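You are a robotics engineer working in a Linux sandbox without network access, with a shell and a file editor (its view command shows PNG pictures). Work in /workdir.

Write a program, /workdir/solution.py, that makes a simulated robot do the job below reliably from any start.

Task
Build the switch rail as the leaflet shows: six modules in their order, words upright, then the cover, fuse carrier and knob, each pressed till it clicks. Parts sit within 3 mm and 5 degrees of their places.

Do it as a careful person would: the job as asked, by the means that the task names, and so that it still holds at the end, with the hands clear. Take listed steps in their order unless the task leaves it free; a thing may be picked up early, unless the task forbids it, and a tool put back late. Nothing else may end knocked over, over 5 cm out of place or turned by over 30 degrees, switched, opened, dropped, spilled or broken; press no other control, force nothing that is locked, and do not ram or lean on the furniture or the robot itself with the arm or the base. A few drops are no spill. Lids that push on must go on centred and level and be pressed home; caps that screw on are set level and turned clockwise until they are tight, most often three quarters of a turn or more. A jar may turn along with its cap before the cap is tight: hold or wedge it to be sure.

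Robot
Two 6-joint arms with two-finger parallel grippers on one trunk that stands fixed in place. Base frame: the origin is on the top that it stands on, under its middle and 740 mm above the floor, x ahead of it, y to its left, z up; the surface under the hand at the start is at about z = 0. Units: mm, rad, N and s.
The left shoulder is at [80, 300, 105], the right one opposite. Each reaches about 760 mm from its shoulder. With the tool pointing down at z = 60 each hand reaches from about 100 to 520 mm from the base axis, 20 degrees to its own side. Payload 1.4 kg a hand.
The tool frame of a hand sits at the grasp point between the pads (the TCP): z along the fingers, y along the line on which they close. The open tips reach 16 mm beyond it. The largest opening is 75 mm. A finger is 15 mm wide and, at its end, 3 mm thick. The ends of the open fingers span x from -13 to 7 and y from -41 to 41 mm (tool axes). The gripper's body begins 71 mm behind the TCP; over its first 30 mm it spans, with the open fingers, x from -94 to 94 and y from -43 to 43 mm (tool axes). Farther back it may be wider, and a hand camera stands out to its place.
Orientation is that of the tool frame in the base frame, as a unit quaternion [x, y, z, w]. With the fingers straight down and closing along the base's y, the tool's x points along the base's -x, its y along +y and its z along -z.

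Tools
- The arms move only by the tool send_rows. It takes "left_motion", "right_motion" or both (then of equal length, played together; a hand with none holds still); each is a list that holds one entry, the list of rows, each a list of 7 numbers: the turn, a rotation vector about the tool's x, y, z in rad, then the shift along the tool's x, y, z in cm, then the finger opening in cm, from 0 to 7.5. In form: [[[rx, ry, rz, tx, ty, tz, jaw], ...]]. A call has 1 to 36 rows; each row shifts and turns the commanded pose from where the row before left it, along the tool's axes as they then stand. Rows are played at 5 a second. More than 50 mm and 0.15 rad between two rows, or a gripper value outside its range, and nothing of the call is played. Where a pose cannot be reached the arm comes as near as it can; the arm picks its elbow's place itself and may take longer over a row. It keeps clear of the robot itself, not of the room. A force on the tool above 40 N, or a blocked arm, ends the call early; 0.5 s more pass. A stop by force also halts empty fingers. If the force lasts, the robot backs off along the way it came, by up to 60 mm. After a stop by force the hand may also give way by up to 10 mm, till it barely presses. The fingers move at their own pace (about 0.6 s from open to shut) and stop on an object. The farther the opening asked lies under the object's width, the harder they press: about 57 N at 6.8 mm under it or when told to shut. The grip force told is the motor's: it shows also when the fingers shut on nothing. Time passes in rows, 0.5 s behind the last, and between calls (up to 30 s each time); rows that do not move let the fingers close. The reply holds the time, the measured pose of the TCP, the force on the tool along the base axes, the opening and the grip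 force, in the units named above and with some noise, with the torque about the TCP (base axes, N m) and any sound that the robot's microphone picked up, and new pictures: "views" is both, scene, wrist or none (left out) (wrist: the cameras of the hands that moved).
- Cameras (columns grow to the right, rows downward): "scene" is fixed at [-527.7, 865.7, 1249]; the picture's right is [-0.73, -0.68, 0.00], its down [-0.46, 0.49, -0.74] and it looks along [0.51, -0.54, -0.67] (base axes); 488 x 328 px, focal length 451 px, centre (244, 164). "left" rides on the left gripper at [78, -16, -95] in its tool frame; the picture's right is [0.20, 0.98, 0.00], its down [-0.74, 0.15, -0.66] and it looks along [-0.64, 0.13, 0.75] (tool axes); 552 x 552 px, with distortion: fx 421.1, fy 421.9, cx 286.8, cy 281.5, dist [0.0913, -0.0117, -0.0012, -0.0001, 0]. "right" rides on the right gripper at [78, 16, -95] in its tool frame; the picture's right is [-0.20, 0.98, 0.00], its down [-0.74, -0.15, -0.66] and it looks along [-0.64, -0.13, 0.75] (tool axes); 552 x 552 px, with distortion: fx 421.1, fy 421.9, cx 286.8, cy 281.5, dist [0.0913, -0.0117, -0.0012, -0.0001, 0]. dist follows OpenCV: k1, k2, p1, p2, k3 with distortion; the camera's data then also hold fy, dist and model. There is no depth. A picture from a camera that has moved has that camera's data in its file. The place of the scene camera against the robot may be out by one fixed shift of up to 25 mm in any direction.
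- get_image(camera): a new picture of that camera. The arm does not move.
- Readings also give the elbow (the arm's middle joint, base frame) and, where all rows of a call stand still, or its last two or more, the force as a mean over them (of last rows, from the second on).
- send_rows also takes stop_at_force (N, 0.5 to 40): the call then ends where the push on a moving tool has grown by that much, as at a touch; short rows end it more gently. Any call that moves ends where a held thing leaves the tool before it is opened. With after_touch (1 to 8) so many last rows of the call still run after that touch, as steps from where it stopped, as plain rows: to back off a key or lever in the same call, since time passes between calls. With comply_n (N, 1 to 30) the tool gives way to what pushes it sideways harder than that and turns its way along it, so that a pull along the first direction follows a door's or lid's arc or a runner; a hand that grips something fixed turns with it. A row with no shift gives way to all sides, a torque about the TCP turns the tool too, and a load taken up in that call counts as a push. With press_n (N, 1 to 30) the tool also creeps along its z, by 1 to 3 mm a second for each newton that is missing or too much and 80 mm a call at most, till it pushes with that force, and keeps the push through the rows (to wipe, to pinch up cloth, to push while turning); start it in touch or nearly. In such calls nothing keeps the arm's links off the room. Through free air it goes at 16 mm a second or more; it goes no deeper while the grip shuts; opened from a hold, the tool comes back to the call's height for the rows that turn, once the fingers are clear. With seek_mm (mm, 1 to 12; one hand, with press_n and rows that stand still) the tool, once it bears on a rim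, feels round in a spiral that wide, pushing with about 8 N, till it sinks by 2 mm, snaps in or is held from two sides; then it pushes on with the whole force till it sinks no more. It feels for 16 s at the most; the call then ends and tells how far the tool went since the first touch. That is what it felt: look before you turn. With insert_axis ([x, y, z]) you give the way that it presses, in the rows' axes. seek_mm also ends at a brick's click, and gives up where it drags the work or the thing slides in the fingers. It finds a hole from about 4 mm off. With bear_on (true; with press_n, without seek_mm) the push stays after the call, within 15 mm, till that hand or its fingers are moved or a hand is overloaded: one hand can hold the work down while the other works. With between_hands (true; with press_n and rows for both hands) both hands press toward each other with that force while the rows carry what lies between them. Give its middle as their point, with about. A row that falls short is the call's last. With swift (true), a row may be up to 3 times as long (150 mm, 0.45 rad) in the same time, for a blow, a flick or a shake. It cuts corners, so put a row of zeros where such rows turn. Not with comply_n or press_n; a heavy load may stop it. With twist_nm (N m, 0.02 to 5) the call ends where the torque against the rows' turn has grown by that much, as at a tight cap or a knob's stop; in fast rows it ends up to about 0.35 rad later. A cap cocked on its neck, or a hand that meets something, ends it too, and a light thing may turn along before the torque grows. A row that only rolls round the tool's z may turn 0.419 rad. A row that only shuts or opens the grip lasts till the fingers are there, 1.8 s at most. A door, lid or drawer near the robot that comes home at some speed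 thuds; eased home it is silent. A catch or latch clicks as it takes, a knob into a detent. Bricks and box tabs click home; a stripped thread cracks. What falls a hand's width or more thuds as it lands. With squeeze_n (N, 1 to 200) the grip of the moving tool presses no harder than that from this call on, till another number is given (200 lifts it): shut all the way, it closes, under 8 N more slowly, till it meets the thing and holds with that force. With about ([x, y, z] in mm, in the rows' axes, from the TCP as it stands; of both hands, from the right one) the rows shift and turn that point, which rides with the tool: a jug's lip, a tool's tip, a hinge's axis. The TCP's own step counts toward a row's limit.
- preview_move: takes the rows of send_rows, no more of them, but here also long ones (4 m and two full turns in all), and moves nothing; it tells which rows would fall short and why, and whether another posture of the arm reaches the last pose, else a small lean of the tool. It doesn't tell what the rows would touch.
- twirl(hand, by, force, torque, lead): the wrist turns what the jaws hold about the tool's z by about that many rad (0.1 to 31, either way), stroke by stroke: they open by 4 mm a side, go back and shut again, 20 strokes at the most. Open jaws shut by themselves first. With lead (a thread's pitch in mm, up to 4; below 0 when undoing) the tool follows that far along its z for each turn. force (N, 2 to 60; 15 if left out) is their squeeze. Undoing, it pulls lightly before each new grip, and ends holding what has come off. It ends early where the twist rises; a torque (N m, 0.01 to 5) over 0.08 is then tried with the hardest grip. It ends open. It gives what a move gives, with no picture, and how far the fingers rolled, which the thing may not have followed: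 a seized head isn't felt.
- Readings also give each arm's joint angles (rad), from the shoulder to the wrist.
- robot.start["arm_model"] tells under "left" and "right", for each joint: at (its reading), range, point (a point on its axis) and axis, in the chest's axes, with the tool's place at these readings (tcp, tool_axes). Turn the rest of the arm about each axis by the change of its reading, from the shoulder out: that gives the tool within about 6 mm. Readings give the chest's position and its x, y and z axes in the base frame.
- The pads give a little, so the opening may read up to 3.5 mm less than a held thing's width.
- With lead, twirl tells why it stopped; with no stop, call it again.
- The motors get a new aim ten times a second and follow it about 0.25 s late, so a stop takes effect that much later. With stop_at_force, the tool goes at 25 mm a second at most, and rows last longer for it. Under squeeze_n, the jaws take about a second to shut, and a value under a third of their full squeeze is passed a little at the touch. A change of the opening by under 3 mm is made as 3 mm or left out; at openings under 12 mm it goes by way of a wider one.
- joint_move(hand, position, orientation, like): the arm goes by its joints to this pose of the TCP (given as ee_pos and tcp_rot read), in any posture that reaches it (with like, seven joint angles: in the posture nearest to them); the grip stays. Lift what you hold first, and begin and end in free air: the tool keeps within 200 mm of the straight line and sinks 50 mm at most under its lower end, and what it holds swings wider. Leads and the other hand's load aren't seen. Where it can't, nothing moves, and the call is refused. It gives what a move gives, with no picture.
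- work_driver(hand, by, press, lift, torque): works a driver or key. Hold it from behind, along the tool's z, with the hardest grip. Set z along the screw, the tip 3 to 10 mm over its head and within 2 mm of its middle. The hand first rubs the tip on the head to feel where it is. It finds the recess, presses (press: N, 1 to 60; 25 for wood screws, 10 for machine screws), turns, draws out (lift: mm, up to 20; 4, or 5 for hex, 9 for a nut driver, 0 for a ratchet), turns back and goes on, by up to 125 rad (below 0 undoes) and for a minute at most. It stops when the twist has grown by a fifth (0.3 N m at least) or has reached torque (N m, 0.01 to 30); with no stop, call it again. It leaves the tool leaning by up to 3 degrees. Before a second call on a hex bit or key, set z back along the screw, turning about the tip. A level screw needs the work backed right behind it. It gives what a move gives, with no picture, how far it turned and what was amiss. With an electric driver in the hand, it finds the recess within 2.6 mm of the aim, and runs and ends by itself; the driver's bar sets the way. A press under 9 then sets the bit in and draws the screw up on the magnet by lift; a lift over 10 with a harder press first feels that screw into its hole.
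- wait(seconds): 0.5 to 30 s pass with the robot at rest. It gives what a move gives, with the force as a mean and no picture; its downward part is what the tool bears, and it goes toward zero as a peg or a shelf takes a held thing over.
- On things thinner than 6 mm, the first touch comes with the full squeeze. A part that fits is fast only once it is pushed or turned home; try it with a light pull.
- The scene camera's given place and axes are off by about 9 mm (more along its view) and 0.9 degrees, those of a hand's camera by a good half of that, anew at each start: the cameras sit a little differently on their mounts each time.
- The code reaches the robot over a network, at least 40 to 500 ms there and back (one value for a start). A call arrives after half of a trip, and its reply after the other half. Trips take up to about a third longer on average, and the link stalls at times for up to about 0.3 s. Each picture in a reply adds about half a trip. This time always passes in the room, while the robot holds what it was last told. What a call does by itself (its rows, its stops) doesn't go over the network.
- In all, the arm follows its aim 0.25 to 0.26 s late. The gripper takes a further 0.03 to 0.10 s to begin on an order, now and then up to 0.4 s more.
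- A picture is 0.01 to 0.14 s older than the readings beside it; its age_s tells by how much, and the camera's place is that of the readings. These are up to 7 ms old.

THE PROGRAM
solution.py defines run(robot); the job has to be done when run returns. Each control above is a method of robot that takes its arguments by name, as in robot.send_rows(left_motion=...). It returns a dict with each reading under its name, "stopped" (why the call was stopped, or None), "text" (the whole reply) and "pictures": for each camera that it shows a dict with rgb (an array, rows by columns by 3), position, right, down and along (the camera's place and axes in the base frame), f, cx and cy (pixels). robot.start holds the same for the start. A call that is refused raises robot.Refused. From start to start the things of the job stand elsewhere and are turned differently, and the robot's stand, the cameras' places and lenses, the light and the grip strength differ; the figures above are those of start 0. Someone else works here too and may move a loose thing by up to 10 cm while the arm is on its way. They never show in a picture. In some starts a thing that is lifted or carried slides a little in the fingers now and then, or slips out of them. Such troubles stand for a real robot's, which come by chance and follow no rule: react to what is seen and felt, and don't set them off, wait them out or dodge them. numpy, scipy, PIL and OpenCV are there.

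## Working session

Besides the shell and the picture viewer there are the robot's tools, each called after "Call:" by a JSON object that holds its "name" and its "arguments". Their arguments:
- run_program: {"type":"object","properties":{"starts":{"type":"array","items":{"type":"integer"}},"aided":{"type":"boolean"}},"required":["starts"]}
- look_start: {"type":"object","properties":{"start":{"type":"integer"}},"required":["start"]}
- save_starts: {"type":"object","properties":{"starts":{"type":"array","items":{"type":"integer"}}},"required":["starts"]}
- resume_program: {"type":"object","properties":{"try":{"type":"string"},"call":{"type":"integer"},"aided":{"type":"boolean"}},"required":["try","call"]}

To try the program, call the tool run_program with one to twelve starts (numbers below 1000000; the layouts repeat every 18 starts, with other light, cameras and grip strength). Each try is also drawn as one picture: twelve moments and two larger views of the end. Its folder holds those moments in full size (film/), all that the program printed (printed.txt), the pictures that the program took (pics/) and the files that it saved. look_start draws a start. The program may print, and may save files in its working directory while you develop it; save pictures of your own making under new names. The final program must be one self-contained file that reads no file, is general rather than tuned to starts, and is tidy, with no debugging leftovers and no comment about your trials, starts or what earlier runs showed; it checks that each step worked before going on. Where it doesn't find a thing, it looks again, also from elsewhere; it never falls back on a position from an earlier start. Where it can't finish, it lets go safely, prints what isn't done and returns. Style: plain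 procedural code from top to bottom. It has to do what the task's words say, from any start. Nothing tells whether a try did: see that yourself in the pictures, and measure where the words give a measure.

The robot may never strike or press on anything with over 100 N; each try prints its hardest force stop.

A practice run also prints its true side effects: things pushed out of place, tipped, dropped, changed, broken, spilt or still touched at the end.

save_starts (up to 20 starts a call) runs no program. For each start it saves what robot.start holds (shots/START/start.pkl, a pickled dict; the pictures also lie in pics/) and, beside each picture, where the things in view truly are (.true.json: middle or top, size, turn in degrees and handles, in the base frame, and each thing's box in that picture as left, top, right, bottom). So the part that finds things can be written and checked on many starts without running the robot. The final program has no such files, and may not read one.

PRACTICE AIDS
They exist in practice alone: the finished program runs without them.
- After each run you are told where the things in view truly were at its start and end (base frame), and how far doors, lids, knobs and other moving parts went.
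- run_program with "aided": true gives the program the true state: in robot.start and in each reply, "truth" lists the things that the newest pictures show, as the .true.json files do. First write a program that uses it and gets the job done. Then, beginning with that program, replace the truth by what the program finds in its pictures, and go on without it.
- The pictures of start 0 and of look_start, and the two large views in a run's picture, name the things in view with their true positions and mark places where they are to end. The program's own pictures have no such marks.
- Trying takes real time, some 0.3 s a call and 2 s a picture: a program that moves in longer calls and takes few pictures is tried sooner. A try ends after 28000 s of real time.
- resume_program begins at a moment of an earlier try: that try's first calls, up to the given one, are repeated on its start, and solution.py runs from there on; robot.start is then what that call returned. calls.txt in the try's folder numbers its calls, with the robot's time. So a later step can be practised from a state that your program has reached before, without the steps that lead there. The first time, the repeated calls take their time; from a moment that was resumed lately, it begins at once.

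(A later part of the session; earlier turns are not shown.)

```bash
cd /workdir; sed -n 331,600p dev/src/4_survey.py
```

```text
    job["wanted"] = np.maximum(job["wanted"], 0.1 * in_reach(job)) + 30 * cells_round(place, 120)


def recognise(job, view, name):
    """Checks a module's top against those of the others; swaps the names if another fits far better."""
    M = inv(camera_of(job, view)) @ job["loose"][name]
    if name not in MODULES or inv(M)[2, 3] < -0.6 * size(M[:3, 3]):
        return name
    outline = project(view["K"], apply(M, box(24, 32, 24, 46, MAT)["corners"]))
    pixels = np.dstack(np.meshgrid(*np.linspace(outline.min(0), outline.max(0), 40).T))
    area = np.ptp(outline, axis=0).prod() * (M[2, 3] / view["K"][0, 0] / 40) ** 2
    scores = np.array([sample(score.astype(np.float32), pixels / 2).ravel() for score in view["scores"]])
    scores[MAT], scores[[WHITE, GREY, METAL]] = np.maximum(scores[MAT], -2), scores[[WHITE, GREY, METAL]].max(0)
    scores *= area * sample(unexplained(job, view, name).astype(np.float32), pixels).ravel()
    beams, fits = rays(view["K"], pixels).reshape(-1, 3) @ M[:3, :3], {}
    for other in set(MODULES) & {*job["loose"], *missing(job)}:
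        fits[other] = scores[cast(SHAPES[other], inv(M)[:3, 3], beams)[1], np.arange(len(beams))].sum()
    best = max(fits, key=lambda other: fits[other] + 150 * (other == name))
    if best != name:
        print("    SWAP", name, best, {k[:4]: int(v) for k, v in fits.items()})  #DBG
        poses = {best: job["loose"].pop(name), name: job["loose"].pop(best, None)}
        job["loose"].update({key: pose for key, pose in poses.items() if pose is not None})
        job["read"] -= {name, best}
        job["sure"] -= {name, best}
    return best


def find_near(job, view, name, old, span):
    """Fits a part within span mm of an old pose; returns as refine does, and notes a sure fit."""
    camera, middle, free = camera_of(job, view), MIDDLES[name], unexplained(job, view, name)
    slack = NEAR_MAT
    if perched(name, old):
        slack, free = LOOSE / 2, free | out_of_place(job, view, name)[0]
    turned = np.array([nudge(old, np.r_[0, 0, 0, 0, 0, angle * DEG], apply(old, middle)) for angle in (-5, 0, 5)])
    starts = [old] + [pose for _, pose in match(view, camera, SHAPES[name], turned, free, span, 1.5, 3)[:1]]
    fits = [refine(job, view, name, start, slack) for start in starts]
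    best = lambda: max(fits, key=lambda fit: fit[1] + 0.08 * any(fit is first for first in fits[:2]))
    if best()[1] < 0.8:
        beam = apply(starts[-1], middle) - camera[:3, 3]
        fits += [refine(job, view, name, frame(p=share * beam) @ starts[-1], slack) for share in (-0.06, 0.06)]
    pose, sure, shown = best()
    if name in job["dropped"] and sure < 0.8:
        other = refine(job, view, name, pose, LOOSE)
        pose, sure, shown = other if other[1] > sure + 0.1 else (pose, sure, shown)
    searches = [lambda: identify(job, view, [name], apply(old, middle), free, span)[1:]] * (name != COVER)
    searches += [lambda: identify_perched(job, view, name, apply(old, middle), free)] * (name in job["dropped"])
    for search in searches:
        if sure < (0.85 if name == CARRIER else 0.6):
            other = search()
            if other[1] > max(sure + 0.1, 0.55) and other[2] > 0.6:
                pose, sure, shown = other
                pose = min(pose, pose @ HALF_TURN, key=lambda twin: size(offset(old, twin)[3:]))
                job["read"].discard(name)
    if sure > 0.35 and shown > 0.3:
        job["loose"][name] = levelled(name, pose) if name in job["dropped"] else at_rest(name, pose)
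    return pose, sure, shown


def take_stock(job, view, but=None):
    """Brings the places of the parts that a near picture shows up to date, and looks for missing ones."""
    camera = camera_of(job, view)
    for name in PARTS:
        if name == but or name not in job["loose"] or size(job["loose"][name][:3, 3] - camera[:3, 3]) > 330:
            continue
        pose = job["loose"][name]
        shown = paint_agreement(view, camera, SHAPES[name], pose, view["free"], known_pieces(job, view, name))[0]
        if shown > (0.55 if name == COVER or name in job["dropped"] else 0.8):
            old = job["loose"][name]  #DBG
            pose, sure, shown = find_near(job, view, name, pose, 20)
            if sure < 0.6 or name not in job["sure"] or size(offset(old, pose, MIDDLES[name])[:2]) > 5: trace(job, view, name, pose, "stock", sure=sure, shown=shown, moved=offset(old, pose, MIDDLES[name]))  #DBG
            if sure < (0.3 if name in job["sure"] else 0.45):
                forget(job, name, job["loose"][name][:3, 3])
            elif sure > 0.55:
                job["sure"].add(recognise(job, view, name))
    if missing(job):
        spot_parts(job, view)
    for name in job["dropped"] & {*missing(job)}:
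        spot_dropped(job, view, name)


def patches_in(view, camera, odd, depth, least):
    """The places of the patches of odd pixels, the fullest first; each is cleared from odd when it has been told."""
    places = apply(camera, rays(view["K"], np.dstack(np.indices(odd.shape)[::-1])) * depth[..., None])
    odd &= (depth < 480) & (abs(places[..., 0] - 310) < 330) & (abs(places[..., 1]) < 680)
    for _ in range(12):
        fullness = cv2.GaussianBlur(odd.astype(np.float32), (0, 0), 7 * view["K"][0, 0] / camera[2, 3])
        seed = np.unravel_index(fullness.argmax(), odd.shape)
        if fullness[seed] < least:
            return
        distances = np.linalg.norm(places - places[seed], axis=2)
        yield places[seed], distances
        odd &= distances > 18


def mat_depth(view, camera):
    """For each pixel, the depth at which it sees the middle of a part on the mat, and whether it is not mat."""
    falls = rays(view["K"], np.dstack(np.indices(view["free"].shape)[::-1])) @ camera[2, :3]
    other = cv2.resize(view["scores"][MAT].astype(np.float32), view["free"].shape[::-1]) < -2.5
    return (15 - camera[2, 3]) / np.minimum(falls, -0.01), other


def spot_parts(job, view):
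    """Explains the patches in a picture that are not mat by small parts; notes those that are clear."""
    camera, free = camera_of(job, view), unexplained(job, view)
    depth, odd = mat_depth(view, camera)
    odd &= free
    job["wanted"] *= 1 - 0.85 * coverage(view, camera[None], free)[0]
    for place, distances in patches_in(view, camera, odd, depth, 0.4):
        wanted = [name for name in missing(job) if name != COVER]
        if not wanted:
            return
        around = ((distances < 40) & free)[::2, ::2]
        tints = {name: (view["scores"][paint][around] > -0.5).sum() for name, paint in ROCKERS.items()}
        names = [max(tints, key=tints.get), FUSE, DIMMER, CARRIER, KNOB]
        name, pose, sure, shown = identify(job, view, names, place, free, 20)
        label = name if name in wanted or name not in MODULES else wanted[0] if wanted[0] in MODULES else None
        if name is not None and sure > .4: trace(job, view, name, pose, "spot", sure=sure, shown=shown, at=pose[:3, 3], label=label)  #DBG
        if label in wanted and sure > 0.5 and gaps(apply(pose, MIDDLES[name]), all_blocks(job)) > 3:
            if sure > 0.55 and shown > 0.85:
                job["loose"][label] = at_rest(label, pose)
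                recognise(job, view, label)
            else:
                job["wanted"] += 20 * sure ** 4 * cells_round(pose[:3, 3], 30)
        if name is not None and sure > 0.4:
            free &= ~silhouette(view, SHAPES[name], inv(camera) @ pose, 4)
        odd &= free if sure > 0.4 else distances > 25


def spot_dropped(job, view, name):
    """Looks in a picture for a part that may have come to lie in any way, also on top of other things."""
    camera, free = camera_of(job, view), unexplained(job, view)
    (depth, odd), (clashing, known_depth) = mat_depth(view, camera), out_of_place(job, view)
    odd, free, fits = odd & free | clashing, free | clashing, []
    for place, _ in islice(patches_in(view, camera, odd, np.minimum(depth, known_depth - 15), 0.25), 3):
        fits += [identify_perched(job, view, name, place, free)]
        fits += [identify(job, view, [name], place, free, 20)[1:]] if name != COVER else []
        if max(fit[1] for fit in fits) > 0.7:
            break
    fits = [fit for fit in fits if fit[1] > 0.4 and plausible(job, name, fit[0])]
    pose, sure, shown = max(fits, key=lambda fit: fit[1], default=(None, 0, 0))
    if fits: trace(job, view, name, pose, "hunt", sure=sure, shown=shown, at=apply(pose, MIDDLES[name]), up=pose[2, :3])  #DBG
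    if sure > 0.55 and shown > 0.55:
        job["loose"][name] = levelled(name, pose)
    elif fits:
        job["wanted"] += 20 * sure ** 4 * cells_round(apply(pose, MIDDLES[name]), 30)


def spot_cover(job, views):
    pose, fit = find_large(job, views, COVER, np.arange(0, 180, 3) * DEG)
    print("    cover fit %.2f" % fit, pose[:2, 3])  #DBG
    if fit > 0.3:
        job["loose"][COVER] = pose


def coverage(view, cameras, free):
    """How well (0 to 1) the camera shows each cell of the mat from each of some poses."""
    seen = apply(inv(cameras), CELLS).astype(np.float32)
    distance = np.linalg.norm(seen, axis=2)
    pixels = project(view["K"], np.maximum(seen, [-np.inf, -np.inf, 1]))
    shown = sample(cv2.erode(free.astype(np.float32), disc(15), borderValue=0), pixels)
    return shown * np.clip((460 - distance) / 120, 0, 1) * np.clip(cameras[:, 2, 3:] / distance * 5 - 2.5, 0, 1)


def explore(job, wanted, hands=HANDS):
    """A picture (or None) from where it shows most of the wanted cells; these then count for less."""
    crowd = cv2.GaussianBlur(wanted.reshape(GRID), (0, 0), 3, borderType=cv2.BORDER_CONSTANT)
    target, options = CELLS[crowd.argmax()], []
    for hand in hands:
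        arm = job["arms"][hand]
        G, q, _ = viewpoints(job, hand, target, (230, 300))
        if len(G):
            shown = coverage(arm["view"], G @ arm["mount"], arm["view"]["free"])
            worth = shown @ wanted / (1 + 0.06 * np.abs(q - angles_now(job, hand)).sum(1))
            worth *= job["dice"].uniform(0.9, 1, len(G))
            options.append((worth.max(), hand, G[worth.argmax()], shown[worth.argmax()]))
    wanted[np.linalg.norm(CELLS - target, axis=1) < 60] *= 0.7
    if not options:
        return None
    _, hand, goal, shown = max(options, key=lambda option: option[0])
    wanted *= 1 - 0.5 * shown
    try:
        park(job, OTHER[hand])
        job["arms"][hand]["jaw"] = 15
        travel(job, hand, goal)
    except Setback as why:
        print("    EXPLORE", why)  #DBG
        return None
    wanted *= 1 - 0.6 * shown
    return look(job, hand)


def locate(job, names):
    """Looks round until these parts have been found, and then seen again close by."""
    recent, looks, searches = [], dict.fromkeys(names, 0), 0
    for _ in range(40 + 2 * len(names)):
        doubtful = [name for name in names if name in job["loose"] and name not in job["sure"]]
        if doubtful:
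            name = doubtful[0]
            looks[name] += 1
            if looks[name] % 4 == 0:
                forget(job, name, job["loose"][name][:3, 3])
                continue
            view = explore(job, sum(cells_round(job["loose"][other][:3, 3], 25) * (1 if other == name else 0.3)
                                    for other in doubtful))
        elif set(names) & set(missing(job)):
            searches += 1
            if searches == 12:
                job["dropped"] |= set(names) & set(missing(job))
                job["wanted"] = in_reach(job)
            job["wanted"] *= gaps(CELLS, furniture_blocks(job) if job["dropped"] else fixed_blocks(job)) > 0
            view = explore(job, job["wanted"])
        else:
            return
        if view is not None:
            recent = [*recent[-2:], view]
            take_stock(job, view)
            if COVER in missing(job):
                spot_cover(job, recent)
    raise Unseen("not in sight: %s" % ", ".join(name for name in names if name not in job["sure"]))


def find_rail(job):
    """Looks over the mat with both hands and calibrates them on the rail; returns the pictures."""
    views = []
    for hand in HANDS:
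        wanted = in_reach(job) * (CELLS[:, 1] * job["arms"][hand]["points"][0, 1] >= 0)
        views += filter(None, (explore(job, wanted, [hand]) for _ in range(6)))
    ahead = lambda x, y: (abs(x - 290) < 170) & (abs(y) < 300)
    fits = [find_large(job, [view], "rail", np.arange(-130, -49, 4) * DEG, ahead) for view in views]
    job["rail"], fit = max(fits, key=lambda fit: fit[1], default=(None, 0))
    if fit < 0.14:
        raise Setback("the rail is not in sight")
    print("    rail fit %.2f" % fit, job["rail"][:2, 3])  #DBG
    calibrate_arms(job)
    for view in views:
        note_rail(job, view)
    for hand in HANDS[::-1]:
        views += study_rail(job, hand)
    return views


def survey(job):
    """Calibrates cameras and arms, and finds the rail, the things to keep clear of and the parts."""
    for hand in HANDS:
        calibrate_camera(job, hand)
    try:
        views = find_rail(job)
    except Setback:
        job["rail"], job["sightings"] = None, []
        views = find_rail(job)
    job["wanted"] = in_reach(job)
    unseen = job["wanted"] * np.prod([1 - 0.85 * coverage(view, camera_of(job, view)[None], view["free"])[0]
                                      for view in views], axis=0)
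    for hand in HANDS:
        wanted = unseen * (CELLS[:, 1] * job["arms"][hand]["points"][0, 1] >= 0)
        views += filter(None, (explore(job, wanted, [hand]) for _ in range(3)))
    keep_views(job, views)  #DBG
    find_furniture(job, views)
    job["floor"] = 35
    spot_cover(job, views)
    for view in views:
        spot_parts(job, view)
    locate(job, PARTS)
```

```bash
cd /workdir; for s in 80 94 97; do echo == $s; grep -h "CHAOS\|SLIP\|Trying\|Giving\|PLAN" runs/043_start$s/log.txt | cut -c1-150 | awk 'NR>0' | tail -60 | head -70; done | head -150
```

```text
== 80
Trying again: the right hand did not get there (stopped in row 17 (right hand): the held thing left the tool; the commanded pose is now the measured o
    SLIP cover at [ 348.14 -300.08   67.55] after 42.1 s
PLAN cover right 58 72 tilt 0 [ 350.07 -279.99] -> seat c0.0
Trying again: the cover does not click.
PLAN cover right 58 72 tilt 0 [ 290.4  -314.82] -> seat c2.5
Trying again: the right hand did not get there (stopped in row 9 (right hand): the held thing left the tool; the commanded pose is now the measured on
    SLIP cover at [ 245.31 -177.57  123.57] after 7.0 s
PLAN cover right 58 72 tilt 12 [ 258.53 -203.68] -> seat c2.0
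Trying again: the cover does not click.
PLAN cover right 58 72 tilt 0 [ 425.74 -240.32] -> seat c0.0
Trying again: the cover does not click.
PLAN cover right 58 72 tilt 0 [ 349.78 -299.48] -> seat c2.5
Trying again: the cover does not click.
PLAN cover right 58 72 tilt 0 [ 349.54 -300.3 ] -> seat c5.0
Trying again: the cover does not click.
PLAN cover right 5 19 tilt 0 [ 289.97 -314.51] -> (array([ 290., -315.]), np.float64(1.0)) c1.0
PLAN cover right 58 72 tilt 0 [ 289.16 -315.45] -> seat c1.3
Trying again: the cover does not click.
PLAN cover right 58 72 tilt 0 [ 424.73 -240.42] -> seat c3.8
Trying again: the cover did not come along.
    SLIP cover at [ 426.03 -240.84   46.75] after 4.4 s
PLAN cover right 58 72 tilt 0 [ 427.25 -239.16] -> seat c0.0
Trying again: the cover did not come along.
    SLIP cover at [ 427.84 -240.6    48.17] after 4.6 s
PLAN cover right 58 72 tilt 0 [ 428.81 -240.46] -> seat c0.0
Trying again: the cover does not click.
PLAN cover right 58 72 tilt 0 [ 350.08 -299.57] -> seat c2.5
Trying again: the cover does not click.
PLAN cover right 58 72 tilt 0 [ 425.16 -239.75] -> seat c0.7
Trying again: the right hand did not get there (stopped in row 9 (right hand): the held thing left the tool; the commanded pose is now the measured on
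    SLIP cover at [ 381.94 -154.08  108.46] after 6.9 s
PLAN cover right 5 19 tilt 8 [ 394.67 -169.03] -> (array([ 350., -300.]), np.float64(1.0)) c1.0
PLAN cover right 58 72 tilt 0 [ 349.03 -299.5 ] -> seat c0.0
Trying again: the cover does not click.
PLAN cover right 58 72 tilt 0 [ 350.12 -299.94] -> seat c2.5
Trying again: the cover does not click.
Trying again: the right hand did not get there (stopped in row 33 (right hand): the held thing left the tool; the commanded pose is now the measured o
    SLIP cover at [ 424.12 -239.6    63.71] after 46.3 s
PLAN cover right 58 72 tilt 0 [ 429.06 -228.99] -> seat c0.0
Trying again: the cover does not click.
PLAN cover right 58 72 tilt 0 [ 290.79 -315.49] -> seat c2.5
Trying again: the cover does not click.
PLAN cover right 58 72 tilt 0 [ 423.85 -239.11] -> seat c0.0
Trying again: the cover did not come along.
    SLIP cover at [ 424.76 -242.54   45.16] after 4.9 s
PLAN cover right 58 72 tilt 0 [ 424.73 -241.48] -> seat c0.0
Trying again: the cover does not click.
PLAN cover right 58 72 tilt 0 [ 424.73 -239.64] -> seat c0.0
Trying again: the cover does not click.
PLAN cover right 58 72 tilt 0 [ 349.8  -300.08] -> seat c2.5
Trying again: the cover does not click.
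PLAN cover right 58 72 tilt 0 [ 425.52 -239.81] -> seat c2.5
Trying again: the cover does not click.
PLAN cover right 58 72 tilt 0 [ 425.33 -240.06] -> seat c5.0
Trying again: the cover does not click.
PLAN cover right 58 72 tilt 0 [ 425.23 -239.12] -> seat c5.0
Trying again: the cover does not click.
PLAN cover right 58 72 tilt 0 [ 425.86 -239.65] -> seat c7.5
Trying again: the cover does not click.
Giving up: the cover could not be fitted.
== 94
PLAN fuse carrier right 16 30 tilt 38 [ 148.26 -217.35] -> (array([ 380., -150.]), np.float64(1.0)) c8.0
CHAOS drop fuse carrier at [ 207.62 -153.79  100.49]
Trying again: chaos.
    SLIP fuse carrier at [ 166.05 -229.88   92.06] after 13.2 s
PLAN fuse carrier right 16 30 tilt 0 [  72.94 -145.9 ] -> (array([ 380., -150.]), np.float64(-1.0)) c2.4
PLAN fuse carrier right 27 41 tilt 15 [ 378.24 -151.2 ] -> (array([ 380.  , -158.39]), np.float64(-0.0)) c0.4
PLAN fuse carrier left 27 41 tilt 38 [ 380.26 -171.71] -> (array([380.51,  91.91]), np.float64(1.0)) c0.6
PLAN fuse carrier left 27 41 tilt 0 [383.57  93.37] -> seat c0.0
PLAN knob left 27 41 tilt 15 [ 51.   148.52] -> (array([380.,  90.]), np.float64(1.0)) c0.7
CHAOS drop knob at [ 62.81 107.16  84.13]
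Trying again: chaos.
    SLIP knob at [ 59.72 143.26  98.65] after 11.7 s
PLAN knob left 27 41 tilt 38 [-16.69 102.68] -> (array([ 380.  , -148.13]), np.float64(1.0)) c1.6
Trying again: the left hand met something.
PLAN knob left 27 41 tilt 38 [-19.03  98.36] -> (array([ 380.  , -148.13]), np.float64(1.0)) c4.7
Trying again: the left hand met something.
PLAN knob left 27 41 tilt 38 [-18.26  98.03] -> (array([ 380.  , -148.13]), np.float64(1.0)) c7.3
Trying again: the left hand met something.
PLAN knob left 27 41 tilt 38 [-18.73  98.21] -> (array([ 380.  , -148.13]), np.float64(1.0)) c9.8
Trying again: the left hand met something.
PLAN knob left 27 41 tilt 38 [-18.43  98.34] -> (array([ 380.  , -148.13]), np.float64(1.0)) c12.2
Trying again: the left hand met something.
PLAN knob right 27 41 tilt 38 [-18.81  98.35] -> (array([ 380.  , -151.87]), np.float64(1.0)) c13.7
Trying again: the right hand does not get there.
PLAN knob left 27 41 tilt 38 [-15.4  102.48] -> (array([ 380.  , -148.13]), np.float64(1.0)) c14.2
Trying again: the right hand did not get there (it fell short).
PLAN knob right 27 41 tilt 38 [-15.4  102.48] -> (array([ 380.  , -151.87]), np.float64(1.0)) c16.0
Trying again: the right hand does not get there.
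PLAN knob left 27 41 tilt 38 [-16.33 102.66] -> (array([ 380.  , -148.13]), np.float64(1.0)) c16.6
Trying again: the right hand did not get there (it fell short).
PLAN knob right 27 41 tilt 38 [-16.33 102.66] -> (array([ 380.  , -151.87]), np.float64(1.0)) c18.0
Trying again: the right hand does not get there.
PLAN knob left 27 41 tilt 38 [-15.17 104.37] -> (array([ 380.  , -148.13]), np.float64(1.0)) c19.0
Trying again: the right hand did not get there (it fell short).
PLAN knob right 27 41 tilt 38 [-15.17 104.37] -> (array([ 380.  , -151.87]), np.float64(1.0)) c19.9
Trying again: the right hand does not get there.
PLAN knob left 27 41 tilt 38 [-15.52 104.09] -> (array([ 380.  , -148.13]), np.float64(1.0)) c21.5
Trying again: the right hand did not get there (it fell short).
PLAN knob right 27 41 tilt 38 [-15.52 104.09] -> (array([ 380.  , -151.87]), np.float64(1.0)) c22.5
Trying again: the right hand does not get there.
PLAN knob left 27 41 tilt 38 [-15.29 102.76] -> (array([ 380.  , -148.13]), np.float64(1.0)) c24.1
Trying again: the right hand did not get there (it fell short).
PLAN knob right 27 41 tilt 38 [-15.29 102.76] -> (array([ 380.  , -151.87]), np.float64(1.0)) c25.2
Trying again: the right hand met something.
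PLAN knob left 27 41 tilt 38 [-17.44 102.34] -> (array([ 380.  , -148.13]), np.float64(1.0)) c26.6
Trying again: the left hand met something.
PLAN knob right 27 41 tilt 38 [-18.54  98.26] -> (array([ 380.  , -151.87]), np.float64(1.0)) c28.7
Trying again: the right hand does not get there.
PLAN knob left 27 41 tilt 38 [-15.67 104.36] -> (array([ 380.  , -148.13]), np.float64(1.0)) c29.0
Trying again: the right hand did not get there (it fell short).
PLAN knob right 27 41 tilt 38 [-15.67 104.36] -> (array([ 380.  , -151.87]), np.float64(1.0)) c30.1
Trying again: the knob lies the other way round.
PLAN knob right 27 41 tilt 38 [ 379.85 -165.07] -> (array([ 380. , -158.8]), np.float64(-0.0)) c0.5
Trying again: the right hand did not get there (stopped in row 25 (right hand): the held thing left the tool; the commanded pose is now the measured o
    SLIP knob at [ 366.69 -146.92  107.81] after 10.2 s
PLAN knob right 27 41 tilt 15 [ 305.95 -202.15] -> (array([ 380., -201.]), np.float64(0.0)) c6.1
Trying again: the knob lies the other way round.
PLAN knob right 27 41 tilt 0 [ 293.32 -202.05] -> (array([ 377.67, -201.31]), np.float64(0.0)) c1.9
PLAN knob right 27 41 tilt 38 [ 376.74 -200.99] -> (array([ 380.  , -211.87]), np.float64(1.0)) c0.8
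PLAN knob right 27 41 tilt 0 [ 379.05 -215.37] -> seat c0.0
== 97
PLAN blue fridge module left 46 60 tilt 37 [240.2  192.56] -> (array([335., 210.]), np.float64(1.0)) c0.6
Trying again: the left hand did not get there (stopped in row 10 (left hand): the held thing left the tool; the commanded pose is now the measured one
    SLIP blue fridge module at [261.18 184.13 124.01] after 5.4 s
PLAN blue fridge module left 38.3 52.3 tilt 8 [396.55 263.55] -> (array([294.91, 273.33]), np.float64(0.0)) c1.7
PLAN blue fridge module left 46 60 tilt 37 [293.98 274.53] -> (array([335., 210.]), np.float64(1.0)) c0.6
Trying again: the left hand did not get there (stopped in row 6 (left hand): the held thing left the tool; the commanded pose is now the measured one)
    SLIP blue fridge module at [305.17 233.27  99.59] after 4.6 s
PLAN blue fridge module left 46 60 tilt 37 [314.83 200.84] -> (array([ 440., -150.]), np.float64(1.0)) c1.0
PLAN blue fridge module right 32 46 tilt 0 [ 446.82 -153.78] -> seat c0.1
Trying again: the blue fridge module lies the other way round.
PLAN blue fridge module right 32 46 tilt 0 [ 443.72 -155.14] -> seat c0.5
PLAN green washer module right 46 60 tilt 0 [ 121.47 -134.  ] -> (array([ 160.51, -133.57]), np.float64(0.0)) c0.1
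PLAN green washer module right 46 60 tilt 37 [ 159.63 -132.95] -> (array([ 170., -150.]), np.float64(1.0)) c0.9
PLAN green washer module right 32 46 tilt 0 [ 168.54 -149.19] -> seat c0.4
PLAN yellow hood module left 46 60 tilt 23 [390.41 315.82] -> (array([399.91, 258.33]), np.float64(0.0)) c0.1
CHAOS drop yellow hood module at [331.48  29.57  97.07]
Trying again: chaos.
    SLIP yellow hood module at [395.22 321.72  88.98] after 13.0 s
PLAN yellow hood module left 38.3 52.3 tilt 8 [400.86  20.76] -> (array([335.  , 191.02]), np.float64(0.0)) c3.3
PLAN yellow hood module left 46 60 tilt 37 [332.59 191.06] -> (array([ 440., -150.]), np.float64(1.0)) c0.6
PLAN yellow hood module right 32 46 tilt 0 [ 445.3  -150.61] -> seat c0.1
Trying again: the yellow hood module lies the other way round.
PLAN yellow hood module right 32 46 tilt 0 [ 442.09 -152.46] -> seat c0.5
Trying again: the yellow hood module did not come along.
    SLIP yellow hood module at [ 442.66 -154.49   71.17] after 4.0 s
PLAN yellow hood module right 32 46 tilt 0 [ 441.07 -154.49] -> seat c0.1
Trying again: the yellow hood module lies the other way round.
```

```bash
cd /workdir; grep -n "CHAOS\|SLIP\|Trying\|Giving\|PLAN" runs/043_start80/log.txt | grep -n -m12 "cover" | cut -c1-190; grep -n "cover" runs/043_start80/log.txt | head -40 | cut -c1-220; cat dev/dbg.py | head -80
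```

```text
27:233:PLAN cover right 5 19 tilt 10 [371.49 -17.1 ] -> (array([ 350., -300.]), np.float64(1.0)) c1.1
28:238:CHAOS drop cover at [ 283.19 -142.    101.74]
30:241:    SLIP cover at [363.73 -17.91  90.86] after 15.4 s
31:248:PLAN cover right 58 72 tilt 12 [ 205.72 -163.32] -> seat c0.8
32:264:Trying again: the cover does not click.
34:269:    SLIP cover at [ 348.14 -300.08   67.55] after 42.1 s
35:272:PLAN cover right 58 72 tilt 0 [ 350.07 -279.99] -> seat c0.0
36:288:Trying again: the cover does not click.
37:292:PLAN cover right 58 72 tilt 0 [ 290.4  -314.82] -> seat c2.5
39:299:    SLIP cover at [ 245.31 -177.57  123.57] after 7.0 s
40:302:PLAN cover right 58 72 tilt 12 [ 258.53 -203.68] -> seat c2.0
41:317:Trying again: the cover does not click.
5:    cover fit 0.56 [372. -17.]
21: 16 t311 l cover stock sure=0.94 shown=1 moved=[1.6 1.1 -3.1 -0.0 0.3 0.9]
233:PLAN cover right 5 19 tilt 10 [371.49 -17.1 ] -> (array([ 350., -300.]), np.float64(1.0)) c1.1
234:124 t1138 r cover track sure=0.94 shown=1 moved=[0.2 -0.1 -1.4 0.2 0.2 0.1]
235:125 t1140 r cover track sure=0.94 shown=1 moved=[0.7 -0.7 -0.2 0.0 0.0 -0.1]
236:126 t1144 r cover track sure=0.91 shown=0.74 moved=[-1.1 0.8 0.0 0.1 0.0 0.3]
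238:CHAOS drop cover at [ 283.19 -142.    101.74]
241:    SLIP cover at [363.73 -17.91  90.86] after 15.4 s
242:127 t1168 r cover hunt sure=0.54 shown=0.22 at=[194.7 157.3 24.3] up=[-0.1 1.0 0.2]
243:    cover fit 0.26 [468. -56.]
244:    cover fit 0.27 [441.  82.]
246:129 t1194 l cover hunt sure=0.93 shown=1 at=[204.8 -160.8 9.7] up=[-0.0 -0.2 1.0]
247:130 t1203 l cover stock sure=0.96 shown=1 moved=[0.3 -2.9 2.4 -0.2 -0.2 -0.0]
248:PLAN cover right 58 72 tilt 12 [ 205.72 -163.32] -> seat c0.8
249:131 t1219 r cover track sure=0.97 shown=1 moved=[-2.2 5.5 -1.6 0.6 1.2 0.1]
250:132 t1221 r cover track sure=0.97 shown=1 moved=[0.4 0.2 -0.4 0.4 -0.2 -0.2]
251:133 t1225 r cover track sure=0.93 shown=0.94 moved=[0.0 -0.2 0.1 0.1 -0.1 -0.1]
253:134 t1234 r cover load edges=0.93 e0=0.56 e1=0.93 paints=0.97 moved=[-1.4 -0.2 2.5 0.1 -0.3 -0.4] w=56.90
254:135 t1236 r cover steady edges=0.80 moved=[-0.0 -0.0 0.0 0.0 0.0 0.0] w=56.90
256:137 t1238 r cover steady edges=0.79 moved=[-0.0 0.0 -0.0 0.0 0.0 0.0] w=56.90
264:Trying again: the cover does not click.
269:    SLIP cover at [ 348.14 -300.08   67.55] after 42.1 s
270:138 t1275 r cover hunt sure=0.81 shown=1 at=[291.4 -299.3 0.6] up=[-0.0 -0.0 1.0]
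271:139 t1280 r cover stock sure=0.97 shown=1 moved=[58.6 19.4 -4.4 -0.3 0.5 -0.0]
272:PLAN cover right 58 72 tilt 0 [ 350.07 -279.99] -> seat c0.0
273:140 t1286 r cover track sure=0.98 shown=1 moved=[0.7 1.7 -3.4 -0.1 0.4 0.4]
274:141 t1288 r cover track sure=0.98 shown=1 moved=[-0.0 0.1 -0.0 -0.1 0.0 -0.0]
275:142 t1292 r cover track sure=0.92 shown=0.96 moved=[0.1 -0.2 0.1 0.0 -0.2 -0.0]
277:143 t1303 r cover load edges=0.87 e0=0.55 e1=0.87 paints=0.98 moved=[0.4 -0.1 2.6 -0.1 -0.4 -0.3] w=56.90
278:144 t1305 r cover steady edges=0.88 moved=[-0.0 -0.0 -0.0 0.0 0.0 0.0] w=56.90
280:146 t1307 r cover steady edges=0.85 moved=[-0.0 0.0 -0.0 -0.0 -0.0 0.0] w=56.90
288:Trying again: the cover does not click.
292:PLAN cover right 58 72 tilt 0 [ 290.4  -314.82] -> seat c2.5
293:147 t1347 r cover track sure=0.97 shown=1 moved=[-0.3 0.0 -2.8 -0.1 0.5 -0.2]
294:148 t1350 r cover track sure=0.95 shown=0.98 moved=[0.3 0.3 -0.2 -0.1 -0.0 0.1]
299:    SLIP cover at [ 245.31 -177.57  123.57] after 7.0 s
300:149 t1364 r cover hunt sure=0.83 shown=1 at=[199.2 -214.4 11.0] up=[0.0 0.2 1.0]
301:150 t1372 r cover stock sure=0.92 shown=1 moved=[59.4 9.9 -0.2 -0.9 0.2 -0.2]
302:PLAN cover right 58 72 tilt 12 [ 258.53 -203.68] -> seat c2.0
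303:151 t1380 r cover track sure=0.94 shown=1 moved=[0.9 1.6 0.5 0.3 -0.3 0.2]
import pickle, numpy as np, time, os
np.set_printoptions(precision=2,suppress=True,linewidth=200)
import sol as S; T0=time.time()
KIND={'switch rail cover':S.COVER,'black fuse carrier':S.CARRIER,'dimmer knob':S.KNOB,**{n:n for n in S.MODULES}}
def truths(lst): return {KIND[t['name']]:t for t in lst if t['name'] in KIND}
def record(robot):
    """wraps the robot so that all replies are kept"""
    log=[]
    class R:
        start=robot.start; Refused=robot.Refused
        def __getattr__(s,n):
            def f(**k):
                r=getattr(robot,n)(**k); log.append((n,k,r)); return r
            return f
    return R(),log
def report(job,T):
    for n in S.PARTS:
        if n not in job['loose']: print('   MISSING',n,T.get(n,{}).get('centre')); continue
        M=job['loose'][n]; c=S.apply(M,S.MIDDLES[n]); t=T.get(n)
        if t: print('   %-20s'%n,c,'err',c-t['centre'],'tilt %.0f/%d'%(np.degrees(np.arccos(np.clip(M[2,2],-1,1))),t['tilt']),'yaw %.1f'%((np.degrees(np.arctan2(M[1,1],M[0,1]))-90-t['yaw']+90)%180-90))
import cv2
N=[0]
def overlay(view,camera,pieces,pose,col=(255,0,255),im=None,sc=1):
    im=cv2.resize(view['rgb'],None,fx=sc,fy=sc,interpolation=cv2.INTER_CUBIC) if im is None else im
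    P,D=S.edge_samples(pieces,1.5 if len(pieces)<9 else 3)
    try: idx,px,*_=S.visible_edges(view,pieces,S.inv(camera)@pose,P,D,view['free'],0)
    except Exception: return im
    for u in px: cv2.circle(im,tuple(np.round((u+.5)*sc-.5).astype(int)),0,col,-1)
    return im
def fmt(v):
    if isinstance(v,np.ndarray) and v.shape==(6,): v=v*[1,1,1,57.3,57.3,57.3]
    if isinstance(v,np.ndarray): return '['+' '.join('%.1f'%x for x in v.ravel())+']'
    return '%.2f'%v if isinstance(v,(float,np.floating)) else str(v)
def trace(job,view,name,pose,tag,**k):
    N[0]+=1
    print('%3d t%.0f %s %s %s %s'%(N[0],job['reply']['t'],view['hand'][0],name[:6],tag,' '.join(a+'='+fmt(v) for a,v in k.items())))
    if os.environ.get('NOTRACE'): return
    os.makedirs('tr',exist_ok=True)
    im=view['rgb'].copy() if pose is None else overlay(view,S.camera_of(job,view),S.rail_pieces(job) if name=='rail' else S.SHAPES[name],pose)
    if pose is not None:
        slim={k:v for k,v in job.items() if k not in('robot','reply','arms','failures')}
        slim['reply']={k:v for k,v in job['reply'].items() if k!='pictures'}
        slim['arms']={h:dict(a,view=None) for h,a in job['arms'].items()}
        pickle.dump(dict(job=slim,view={k:view[k] for k in ('hand','K','rgb','free','opening','q','inside')},camera=S.camera_of(job,view),name=name,pose=pose,seated=list(job['seated']),tag=tag,info=k),open('tr/%03d.pkl'%N[0],'wb'))
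    cv2.imwrite('tr/%03d_%s_%s.jpg'%(N[0],view['hand'],tag),im[...,::-1],[1,95])
S.trace=trace
def checkpoint(job,name):
    pickle.dump({k:v for k,v in job.items() if k!="robot"},open(name+".pkl","wb")); print("checkpoint",name,"t",job["reply"]["t"],"cpu %.0f wall %.0f"%(time.process_time(),time.time()-T0))
def restore(robot,path):
    job=pickle.load(open('/workdir/runs/'+path+'.pkl','rb'))
    if isinstance(job,tuple):
        job=job[2]
        for a in job['arms'].values(): a['mount']=S.shift(z=-1.5)@a['mount']; a['errors'][8]+=1.5
    job['robot']=robot
    if 'left_ee_pos' in robot.start: job['reply']=robot.start
    job.setdefault('read',set()); job.setdefault('stages',[]); job.setdefault('dropped',set()); job.setdefault('last',{}); job['floor']=job['floor'] or 35; job['failures']={n:np.zeros(2*len(S.GRASPS[n])) for n in S.PARTS}
    return job
SB=[0]
def on_setback(job,why):
    SB[0]+=1
    if not isinstance(why,S.Lost) or 'other way' not in str(why): checkpoint(job,'sb%d'%SB[0])
    if SB[0]>=int(os.environ.get('MAXSB',12)): raise RuntimeError('too many setbacks')
S.on_setback=on_setback
S.checkpoint=checkpoint
def keep_views(job,views):
    if os.environ.get('KEEPV'): pickle.dump(({k:v for k,v in job.items() if k!='robot'},[{k:v for k,v in w.items() if k not in('tones',)} for w in views]),open('views.pkl','wb'))
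S.keep_views=keep_views
def compare(job):
    from tplan import fake
    T=fake(int(os.getcwd().split('start')[-1])%18)
    print(' rail',fmt(S.offset(T['rail'],job['rail'])),'sightings',[sum(s['hand']==h for s in job['sightings']) for h in S.HANDS])
    for n,M in job['furniture']:
        d=min((S.offset(t,M) for k,t in T['furniture'] if k==n),key=S.size)[[0,1,5]]*[1,1,57]
        if S.size(d)>12: print('== ',n,fmt(d))
    for n in S.PARTS:
        if n not in job['loose']: print('== MISSING',n); continue
        if n not in T['loose']: continue
        d=S.offset(T['loose'][n],job['loose'][n],S.MIDDLES[n]); up=job['loose'][n][2,2]-T['loose'][n][2,2]
        if S.size(d[:3])>10 or abs(up)>.2: print('== ',n,fmt(d),'up %.2f'%up)
_cp=checkpoint
```

```bash
cd /workdir/dev; cat zoom.py | head -30; sed -n 252,268p ../runs/043_start80/log.txt | cut -c1-200; python3 zoom.py 2 1 276 ../runs/043_start80/tr/125.pkl ../runs/043_start80/tr/141.pkl ../runs/043_start80/tr/126.pkl ../runs/043_start80/tr/142.pkl
```

```text
from dbg import *
import sys,glob
# zoom.py cols scale half pkl.. : zoomed overlay (flipped) around the traced part; append :r for raw
cols,sc,half=int(sys.argv[1]),int(sys.argv[2]),int(sys.argv[3]); ims=[]
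for f in sys.argv[4:]:
    raw=f.endswith(':r'); o=pickle.load(open(f.split(':')[0],'rb')); v=o['view']; v['up']=o['camera'][2,:3]
    pcs=S.rail_pieces(dict(seated=o['seated'])) if o['name']=='rail' else S.SHAPES[o['name']]
    im=cv2.resize(v['rgb'],None,fx=sc,fy=sc,interpolation=cv2.INTER_CUBIC)
    im=(255*(im/255.)**.7).astype(np.uint8)
    if not raw:
        P,D=S.edge_samples(pcs,.8); idx,px,*_=S.visible_edges(v,pcs,S.inv(o['camera'])@o['pose'],P,D,v['free'],0)
        for u in px: cv2.circle(im,tuple(np.round((u+.5)*sc-.5).astype(int)),1,(255,0,255),-1)
    c=S.project(v['K'],S.apply(S.inv(o['camera'])@o['pose'],S.middle_of(pcs))) if o['name'] not in('rail',S.COVER) else np.array([287,270])
    c=np.clip(c.astype(int),half,552-half)
    im=im[(c[1]-half)*sc:(c[1]+half)*sc,(c[0]-half)*sc:(c[0]+half)*sc][::-1,::-1,::-1].copy()
    cv2.putText(im,f.split('/')[-1],(4,14),0,0.5,(0,255,255),1); ims.append(im)
while len(ims)%cols: ims.append(ims[0]*0)
cv2.imwrite('/workdir/dev/v/a.png',np.vstack([np.hstack(ims[i:i+cols]) for i in range(0,len(ims),cols)]))
    closed 57.1 [ 1.02 -0.03  0.    0.2   0.24  0.09]
134 t1234 r cover load edges=0.93 e0=0.56 e1=0.93 paints=0.97 moved=[-1.4 -0.2 2.5 0.1 -0.3 -0.4] w=56.90
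135 t1236 r cover steady edges=0.80 moved=[-0.0 -0.0 0.0 0.0 0.0 0.0] w=56.90
136 t1236 r rail rail ag=0.91 moved=[-1.6 -0.8 0.7 0.4 0.2 0.3] part=[0.8 1.6 37.6 -0.6 -0.2 179.1]
137 t1238 r cover steady edges=0.79 moved=[-0.0 0.0 -0.0 0.0 0.0 0.0] w=56.90
    probe [0. 0.] [ 0.86 -0.69 -1.02] [0.31, 0.91, -0.08]
    slid [ 0.69 -0.52 -1.61]
    pressed 20 [300.86 -40.5   62.18] [1.3, 3.3, 18.3]
    pressed 30 [299.93 -42.19  57.35] [0.4, 3.4, 29.5]
    t1254 None stopped in row 8 (right hand): the force on the tool passed its limit at 43 N (the readings are from after the [0.4, -0.1, 15.9]
    pushed [300.88 -40.67  61.34] [0.4, -0.1, 15.9]
    down [-0.22  0.99 -3.79  1.3   1.33 -0.04]
Trying again: the cover does not click.
checkpoint sb6 t 1254.0 cpu 221 wall 1155
    t1267 None stopped in row 17 (right hand): the held thing left the tool; the commanded pose is now the measured one [0.7, -0.1, 0.4]
Trying again: the right hand did not get there (stopped in row 17 (right hand): the held thing left the tool; the commanded pose is now the measured one).
checkpoint sb7 t 1267.2 cpu 225 wall 1174
```

View /workdir/dev/v/a.png

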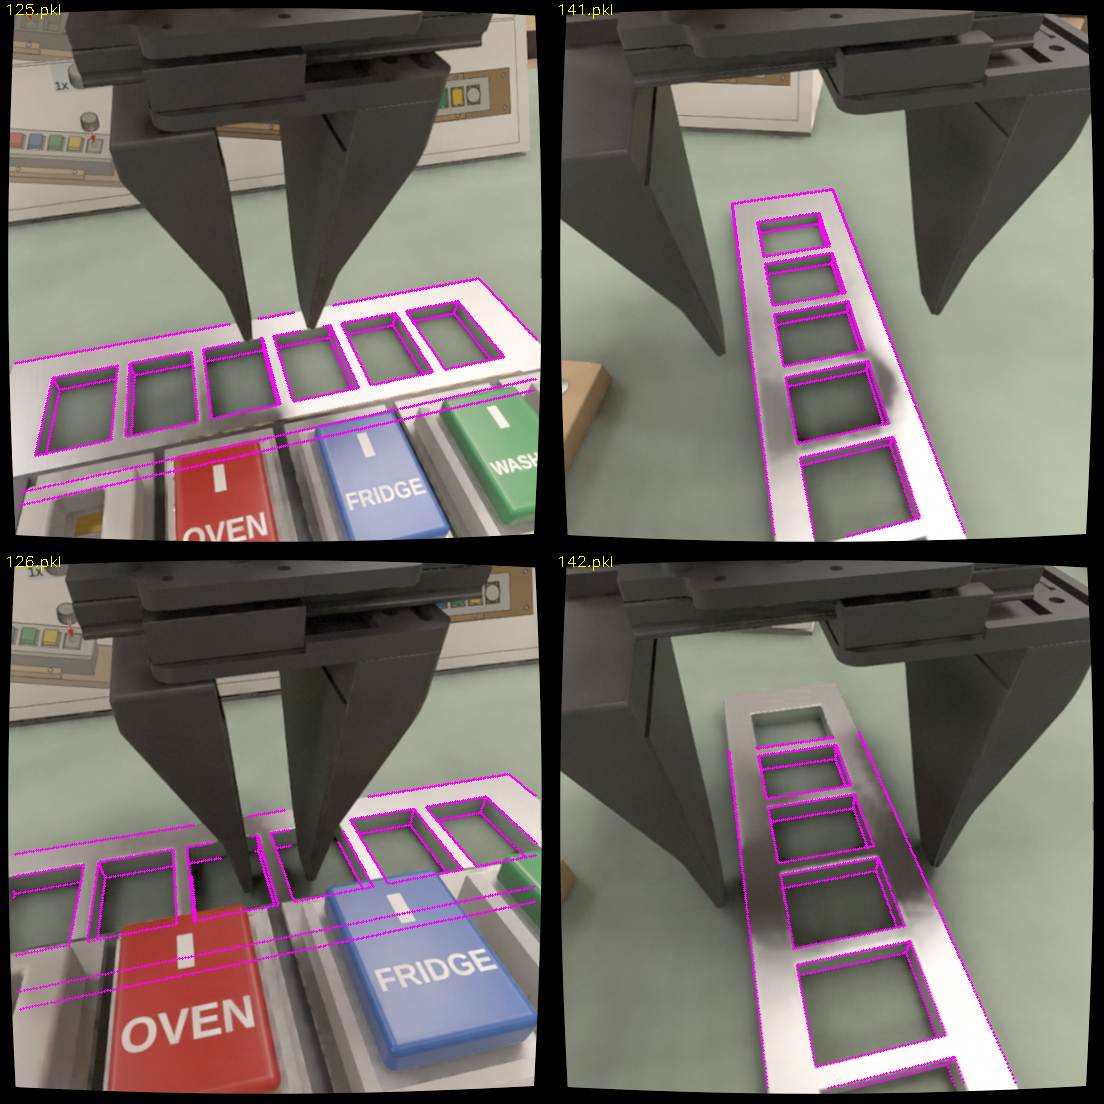

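```bash
cd /workdir/runs/043_start80; ls; ls film pics | head -30; grep -rl "tilt" --include=*.json --include=*.txt . | head; tail -5 calls.txt
```

```text
c0.pkl
c1.pkl
c2.pkl
c3.pkl
c4.pkl
c5.pkl
calls.txt
film
film.png
log.txt
pics
printed.txt
sb1.pkl
sb10.pkl
sb11.pkl
sb12.pkl
sb13.pkl
sb14.pkl
sb15.pkl
sb16.pkl
sb17.pkl
sb18.pkl
sb19.pkl
sb2.pkl
sb20.pkl
sb21.pkl
sb22.pkl
sb23.pkl
sb24.pkl
sb25.pkl
sb26.pkl
sb27.pkl
sb28.pkl
sb29.pkl
sb30.pkl
sb31.pkl
sb32.pkl
sb4.pkl
sb5.pkl
sb6.pkl
sb7.pkl
sb8.pkl
sb9.pkl
solution.py
survey.pkl
tr
film:
00_0s.png
01_57s.png
02_139s.png
03_262s.png
04_424s.png
05_668s.png
06_929s.png
07_1291s.png
08_1592s.png
09_1960s.png
10_2292s.png
11_2754s.png

pics:
000_left.json
000_left.png
000_right.json
000_right.png
000_scene.json
000_scene.png
002_left.json
002_left.png
004_left.json
004_left.png
007_left.json
007_left.png
008_left.json
008_left.png
010_right.json
./log.txt
1259 2744.5 s send_rows
1260 2746.2 s send_rows
1261 2747.8 s send_rows
1262 2749.4 s send_rows
1263 2753.4 s send_rows
```

```bash
cd /workdir/runs; grep -h "SLIP" 0[23]*/log.txt 04*/log.txt | awk '{print $2}' | sort | uniq -c; echo; for d in 029* 038* 039* 040* 041* 042* 043*; do n=$(grep -c "SLIP" $d/log.txt); c=$(grep -c "CHAOS" $d/log.txt); p=$(grep -c "closed" $d/log.txt); echo -n "$d:$((n-c))/$p "; done; echo; grep -B3 -A12 "SLIP cover" 029*/log.txt 038*/log.txt 041*/log.txt 042*/log.txt 043_start9*/log.txt 043_start77/log.txt | grep "SLIP cover\|CHAOS\|PLAN\|Trying" | cut -c1-180
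```

```text
      7 blue
     12 cover
     13 fuse
     10 green
      8 grey
     14 knob
      9 red
     11 white
     14 yellow

029_start36:0/19 029_start37:0/6 029_start40:0/15 029_start44:0/21 029_start45:0/17 029_start46:0/20 038_start30:0/33 038_start31:0/18 038_start32:0/18 038_start33:0/19 038_start34:0/19 038_start35:0/16 038_start43:1/21 038_start55:2/8 038_start57:1/21 038_start60:0/20 038_start63:0/19 038_start64:0/19 039_start55:0/0 040_start43:0/0 041_start30:0/13 041_start43:1/28 042_start30:0/20 042_start55:1/20 042_start73:2/25 042_start75:0/28 042_start77:5/41 042_start80:5/44 042_start82:0/25 042_start87:0/10 043_start77:4/17 043_start80:7/44 043_start92:0/24 043_start94:1/26 043_start97:5/35 043_start99:0/23 
042_start73/log.txt-CHAOS drop cover at [354.2  -83.19 110.8 ]
042_start73/log.txt-Trying again: chaos.
042_start73/log.txt:    SLIP cover at [ 345.23 -112.07   88.74] after 15.5 s
042_start73/log.txt-PLAN cover right 58 72 tilt 0 [372.58 -96.08] -> seat c0.0
042_start77/log.txt-CHAOS drop cover at [421.95  48.78 112.24]
042_start77/log.txt-Trying again: chaos.
042_start77/log.txt:    SLIP cover at [430.64 -82.34  88.69] after 18.3 s
042_start77/log.txt-PLAN cover left 58 72 tilt 12 [422.63  50.53] -> (array([230., 105.]), np.float64(1.0)) c0.6
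043_start92/log.txt-CHAOS drop cover at [308.66 -72.02 115.5 ]
043_start92/log.txt-Trying again: chaos.
043_start92/log.txt:    SLIP cover at [ 464.98 -213.09   84.9 ] after 16.4 s
043_start92/log.txt-PLAN cover right 5 12 tilt 28 [340.38 -50.38] -> (array([ 290., -315.]), np.float64(1.0)) c15.4
043_start97/log.txt-CHAOS drop cover at [285.6   41.05 105.44]
043_start97/log.txt-Trying again: chaos.
043_start97/log.txt:    SLIP cover at [ 368.38 -267.91   87.65] after 14.5 s
043_start97/log.txt-PLAN cover left 5 19 tilt 28 [260.74  76.33] -> (array([335., 210.]), np.float64(1.0)) c1.3
043_start97/log.txt-Trying again: the cover is not where it was.
```

```bash
cd /workdir/runs; grep -n "pop\|thud\|snap" 043_start80/log.txt | cut -c1-100 | head -24; grep -n " 11[5-9][0-9]\.[0-9] s" 043_start80/calls.txt | head -12; cat ../dev/wrap_full.py
```

```text
37:    t362 snap  [0.9, 3.5, 18.6]
71:    t494 snap  [-0.8, -2.4, 17.2]
116:    t648 snap  [0.2, 2.9, 18.5]
151:    t766 snap  [0.9, 3.3, 21.1]
190:    t968 snap  [-0.1, 2.8, 18.4]
227:    t1123 snap  [1.0, 4.2, 20.6]
473:473 1153.1 s send_rows
474:474 1154.9 s send_rows
475:475 1156.6 s send_rows
476:476 1160.5 s send_rows
477:477 1161.8 s send_rows
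478:478 1163.2 s send_rows
479:479 1165.6 s send_rows
480:480 1168.2 s send_rows
481:481 1168.5 s get_image
482:482 1180.4 s send_rows
483:483 1180.7 s get_image
484:484 1187.4 s send_rows
import sys,os; sys.path.insert(0,'/workdir/dev')
from dbg import *
def run(robot):
    try: S.run(robot)
    finally: print('== setbacks',SB[0],'cpu %.0f wall %.0f'%(time.process_time(),time.time()-T0))
```

```bash
cd /workdir; cat > solution.py <<'E'
def run(robot):
    r = robot.wait(seconds=1)
    print(r["t"])
E
```

```text
(no output)
```

Call:
{"name": "resume_program", "arguments": {"try": "043_start80", "call": 479}}

```text
start 80: the program ran to its end; ended at 1167 s after 1 calls; force stops 0; side effects: none; picture: runs/044_start80/film.png
truly, at the start (base frame, mm): white fuse module middle [464.0, -266.0, 17.0], turned 96.0 degrees; red oven module middle [192.0, -40.0, 14.0], turned 158.0 degrees; blue fridge module middle [137.0, 196.0, 14.0], turned 60.0 degrees; green washer module middle [390.0, -216.0, 14.0], turned 140.0 degrees; yellow hood module middle [419.0, 198.0, 14.0], turned 156.0 degrees; grey dimmer module middle [478.0, 35.0, 14.0], turned 133.0 degrees; switch rail cover middle [371.0, -17.0, 4.0], turned 91.0 degrees; black fuse carrier middle [141.0, -392.0, 10.0], turned -14.0 degrees; dimmer knob middle [239.0, 77.0, 9.0], turned -51.0 degrees; rail housing carton middle [515.0, 460.0, 30.0], turned -92.0 degrees; rail module carton middle [515.0, -540.0, 30.0], turned -88.0 degrees; switch rail leaflet middle [624.0, -40.0, 133.0], turned -90.0 degrees
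truly, at the end (base frame, mm): white fuse module middle [300.0, 37.0, 37.0], turned 90.0 degrees; red oven module middle [300.0, 7.0, 40.0], turned -90.0 degrees; blue fridge module middle [300.0, -25.0, 40.0], turned -90.0 degrees; green washer module middle [300.0, -56.0, 40.0], turned -90.0 degrees; yellow hood module middle [300.0, -87.0, 40.0], turned -90.0 degrees; grey dimmer module middle [300.0, -118.0, 43.0], turned 90.0 degrees; switch rail cover middle [202.0, -160.0, 10.0], turned 127.0 degrees; black fuse carrier middle [141.0, -392.0, 10.0], turned -14.0 degrees; dimmer knob middle [242.0, 93.0, 9.0], turned -74.0 degrees; switch rail leaflet middle [624.0, -40.0, 133.0], turned -90.0 degrees; rail housing carton middle [515.0, 460.0, 30.0], turned -92.0 degrees
1167.3
```

```bash
cd /workdir; cat > solution.py <<'E'
def run(robot):
    r = robot.get_image(camera="scene")
    print([t for t in r["truth"] if "cover" in t["name"]])
E
```

```text
(no output)
```

Call:
{"name": "resume_program", "arguments": {"try": "043_start80", "call": 479, "aided": true}}

```text
start 80: the program ran to its end; ended at 1166 s after 1 calls; force stops 0; side effects: none; picture: runs/045_start80/film.png
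truly, at the start (base frame, mm): white fuse module middle [464.0, -266.0, 17.0], turned 96.0 degrees; red oven module middle [192.0, -40.0, 14.0], turned 158.0 degrees; blue fridge module middle [137.0, 196.0, 14.0], turned 60.0 degrees; green washer module middle [390.0, -216.0, 14.0], turned 140.0 degrees; yellow hood module middle [419.0, 198.0, 14.0], turned 156.0 degrees; grey dimmer module middle [478.0, 35.0, 14.0], turned 133.0 degrees; switch rail cover middle [371.0, -17.0, 4.0], turned 91.0 degrees; black fuse carrier middle [141.0, -392.0, 10.0], turned -14.0 degrees; dimmer knob middle [239.0, 77.0, 9.0], turned -51.0 degrees; rail housing carton middle [515.0, 460.0, 30.0], turned -92.0 degrees; rail module carton middle [515.0, -540.0, 30.0], turned -88.0 degrees; switch rail leaflet middle [624.0, -40.0, 133.0], turned -90.0 degrees
truly, at the end (base frame, mm): white fuse module middle [300.0, 37.0, 37.0], turned 90.0 degrees; red oven module middle [300.0, 7.0, 40.0], turned -90.0 degrees; blue fridge module middle [300.0, -25.0, 40.0], turned -90.0 degrees; green washer module middle [300.0, -56.0, 40.0], turned -90.0 degrees; yellow hood module middle [300.0, -87.0, 40.0], turned -90.0 degrees; grey dimmer module middle [300.0, -118.0, 43.0], turned 90.0 degrees; switch rail cover middle [202.0, -160.0, 10.0], turned 127.0 degrees; black fuse carrier middle [141.0, -392.0, 10.0], turned -14.0 degrees; dimmer knob middle [242.0, 93.0, 9.0], turned -74.0 degrees; switch rail leaflet middle [624.0, -40.0, 133.0], turned -90.0 degrees; rail housing carton middle [515.0, 460.0, 30.0], turned -92.0 degrees
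[{'name': 'switch rail cover', 'centre': [202.0, -160.0, 10.0], 'size': [218.0, 58.0, 8.0], 'yaw': 127.0, 'tilt': 168, 'foot_top_z': [0.0, 20.0]}]
```

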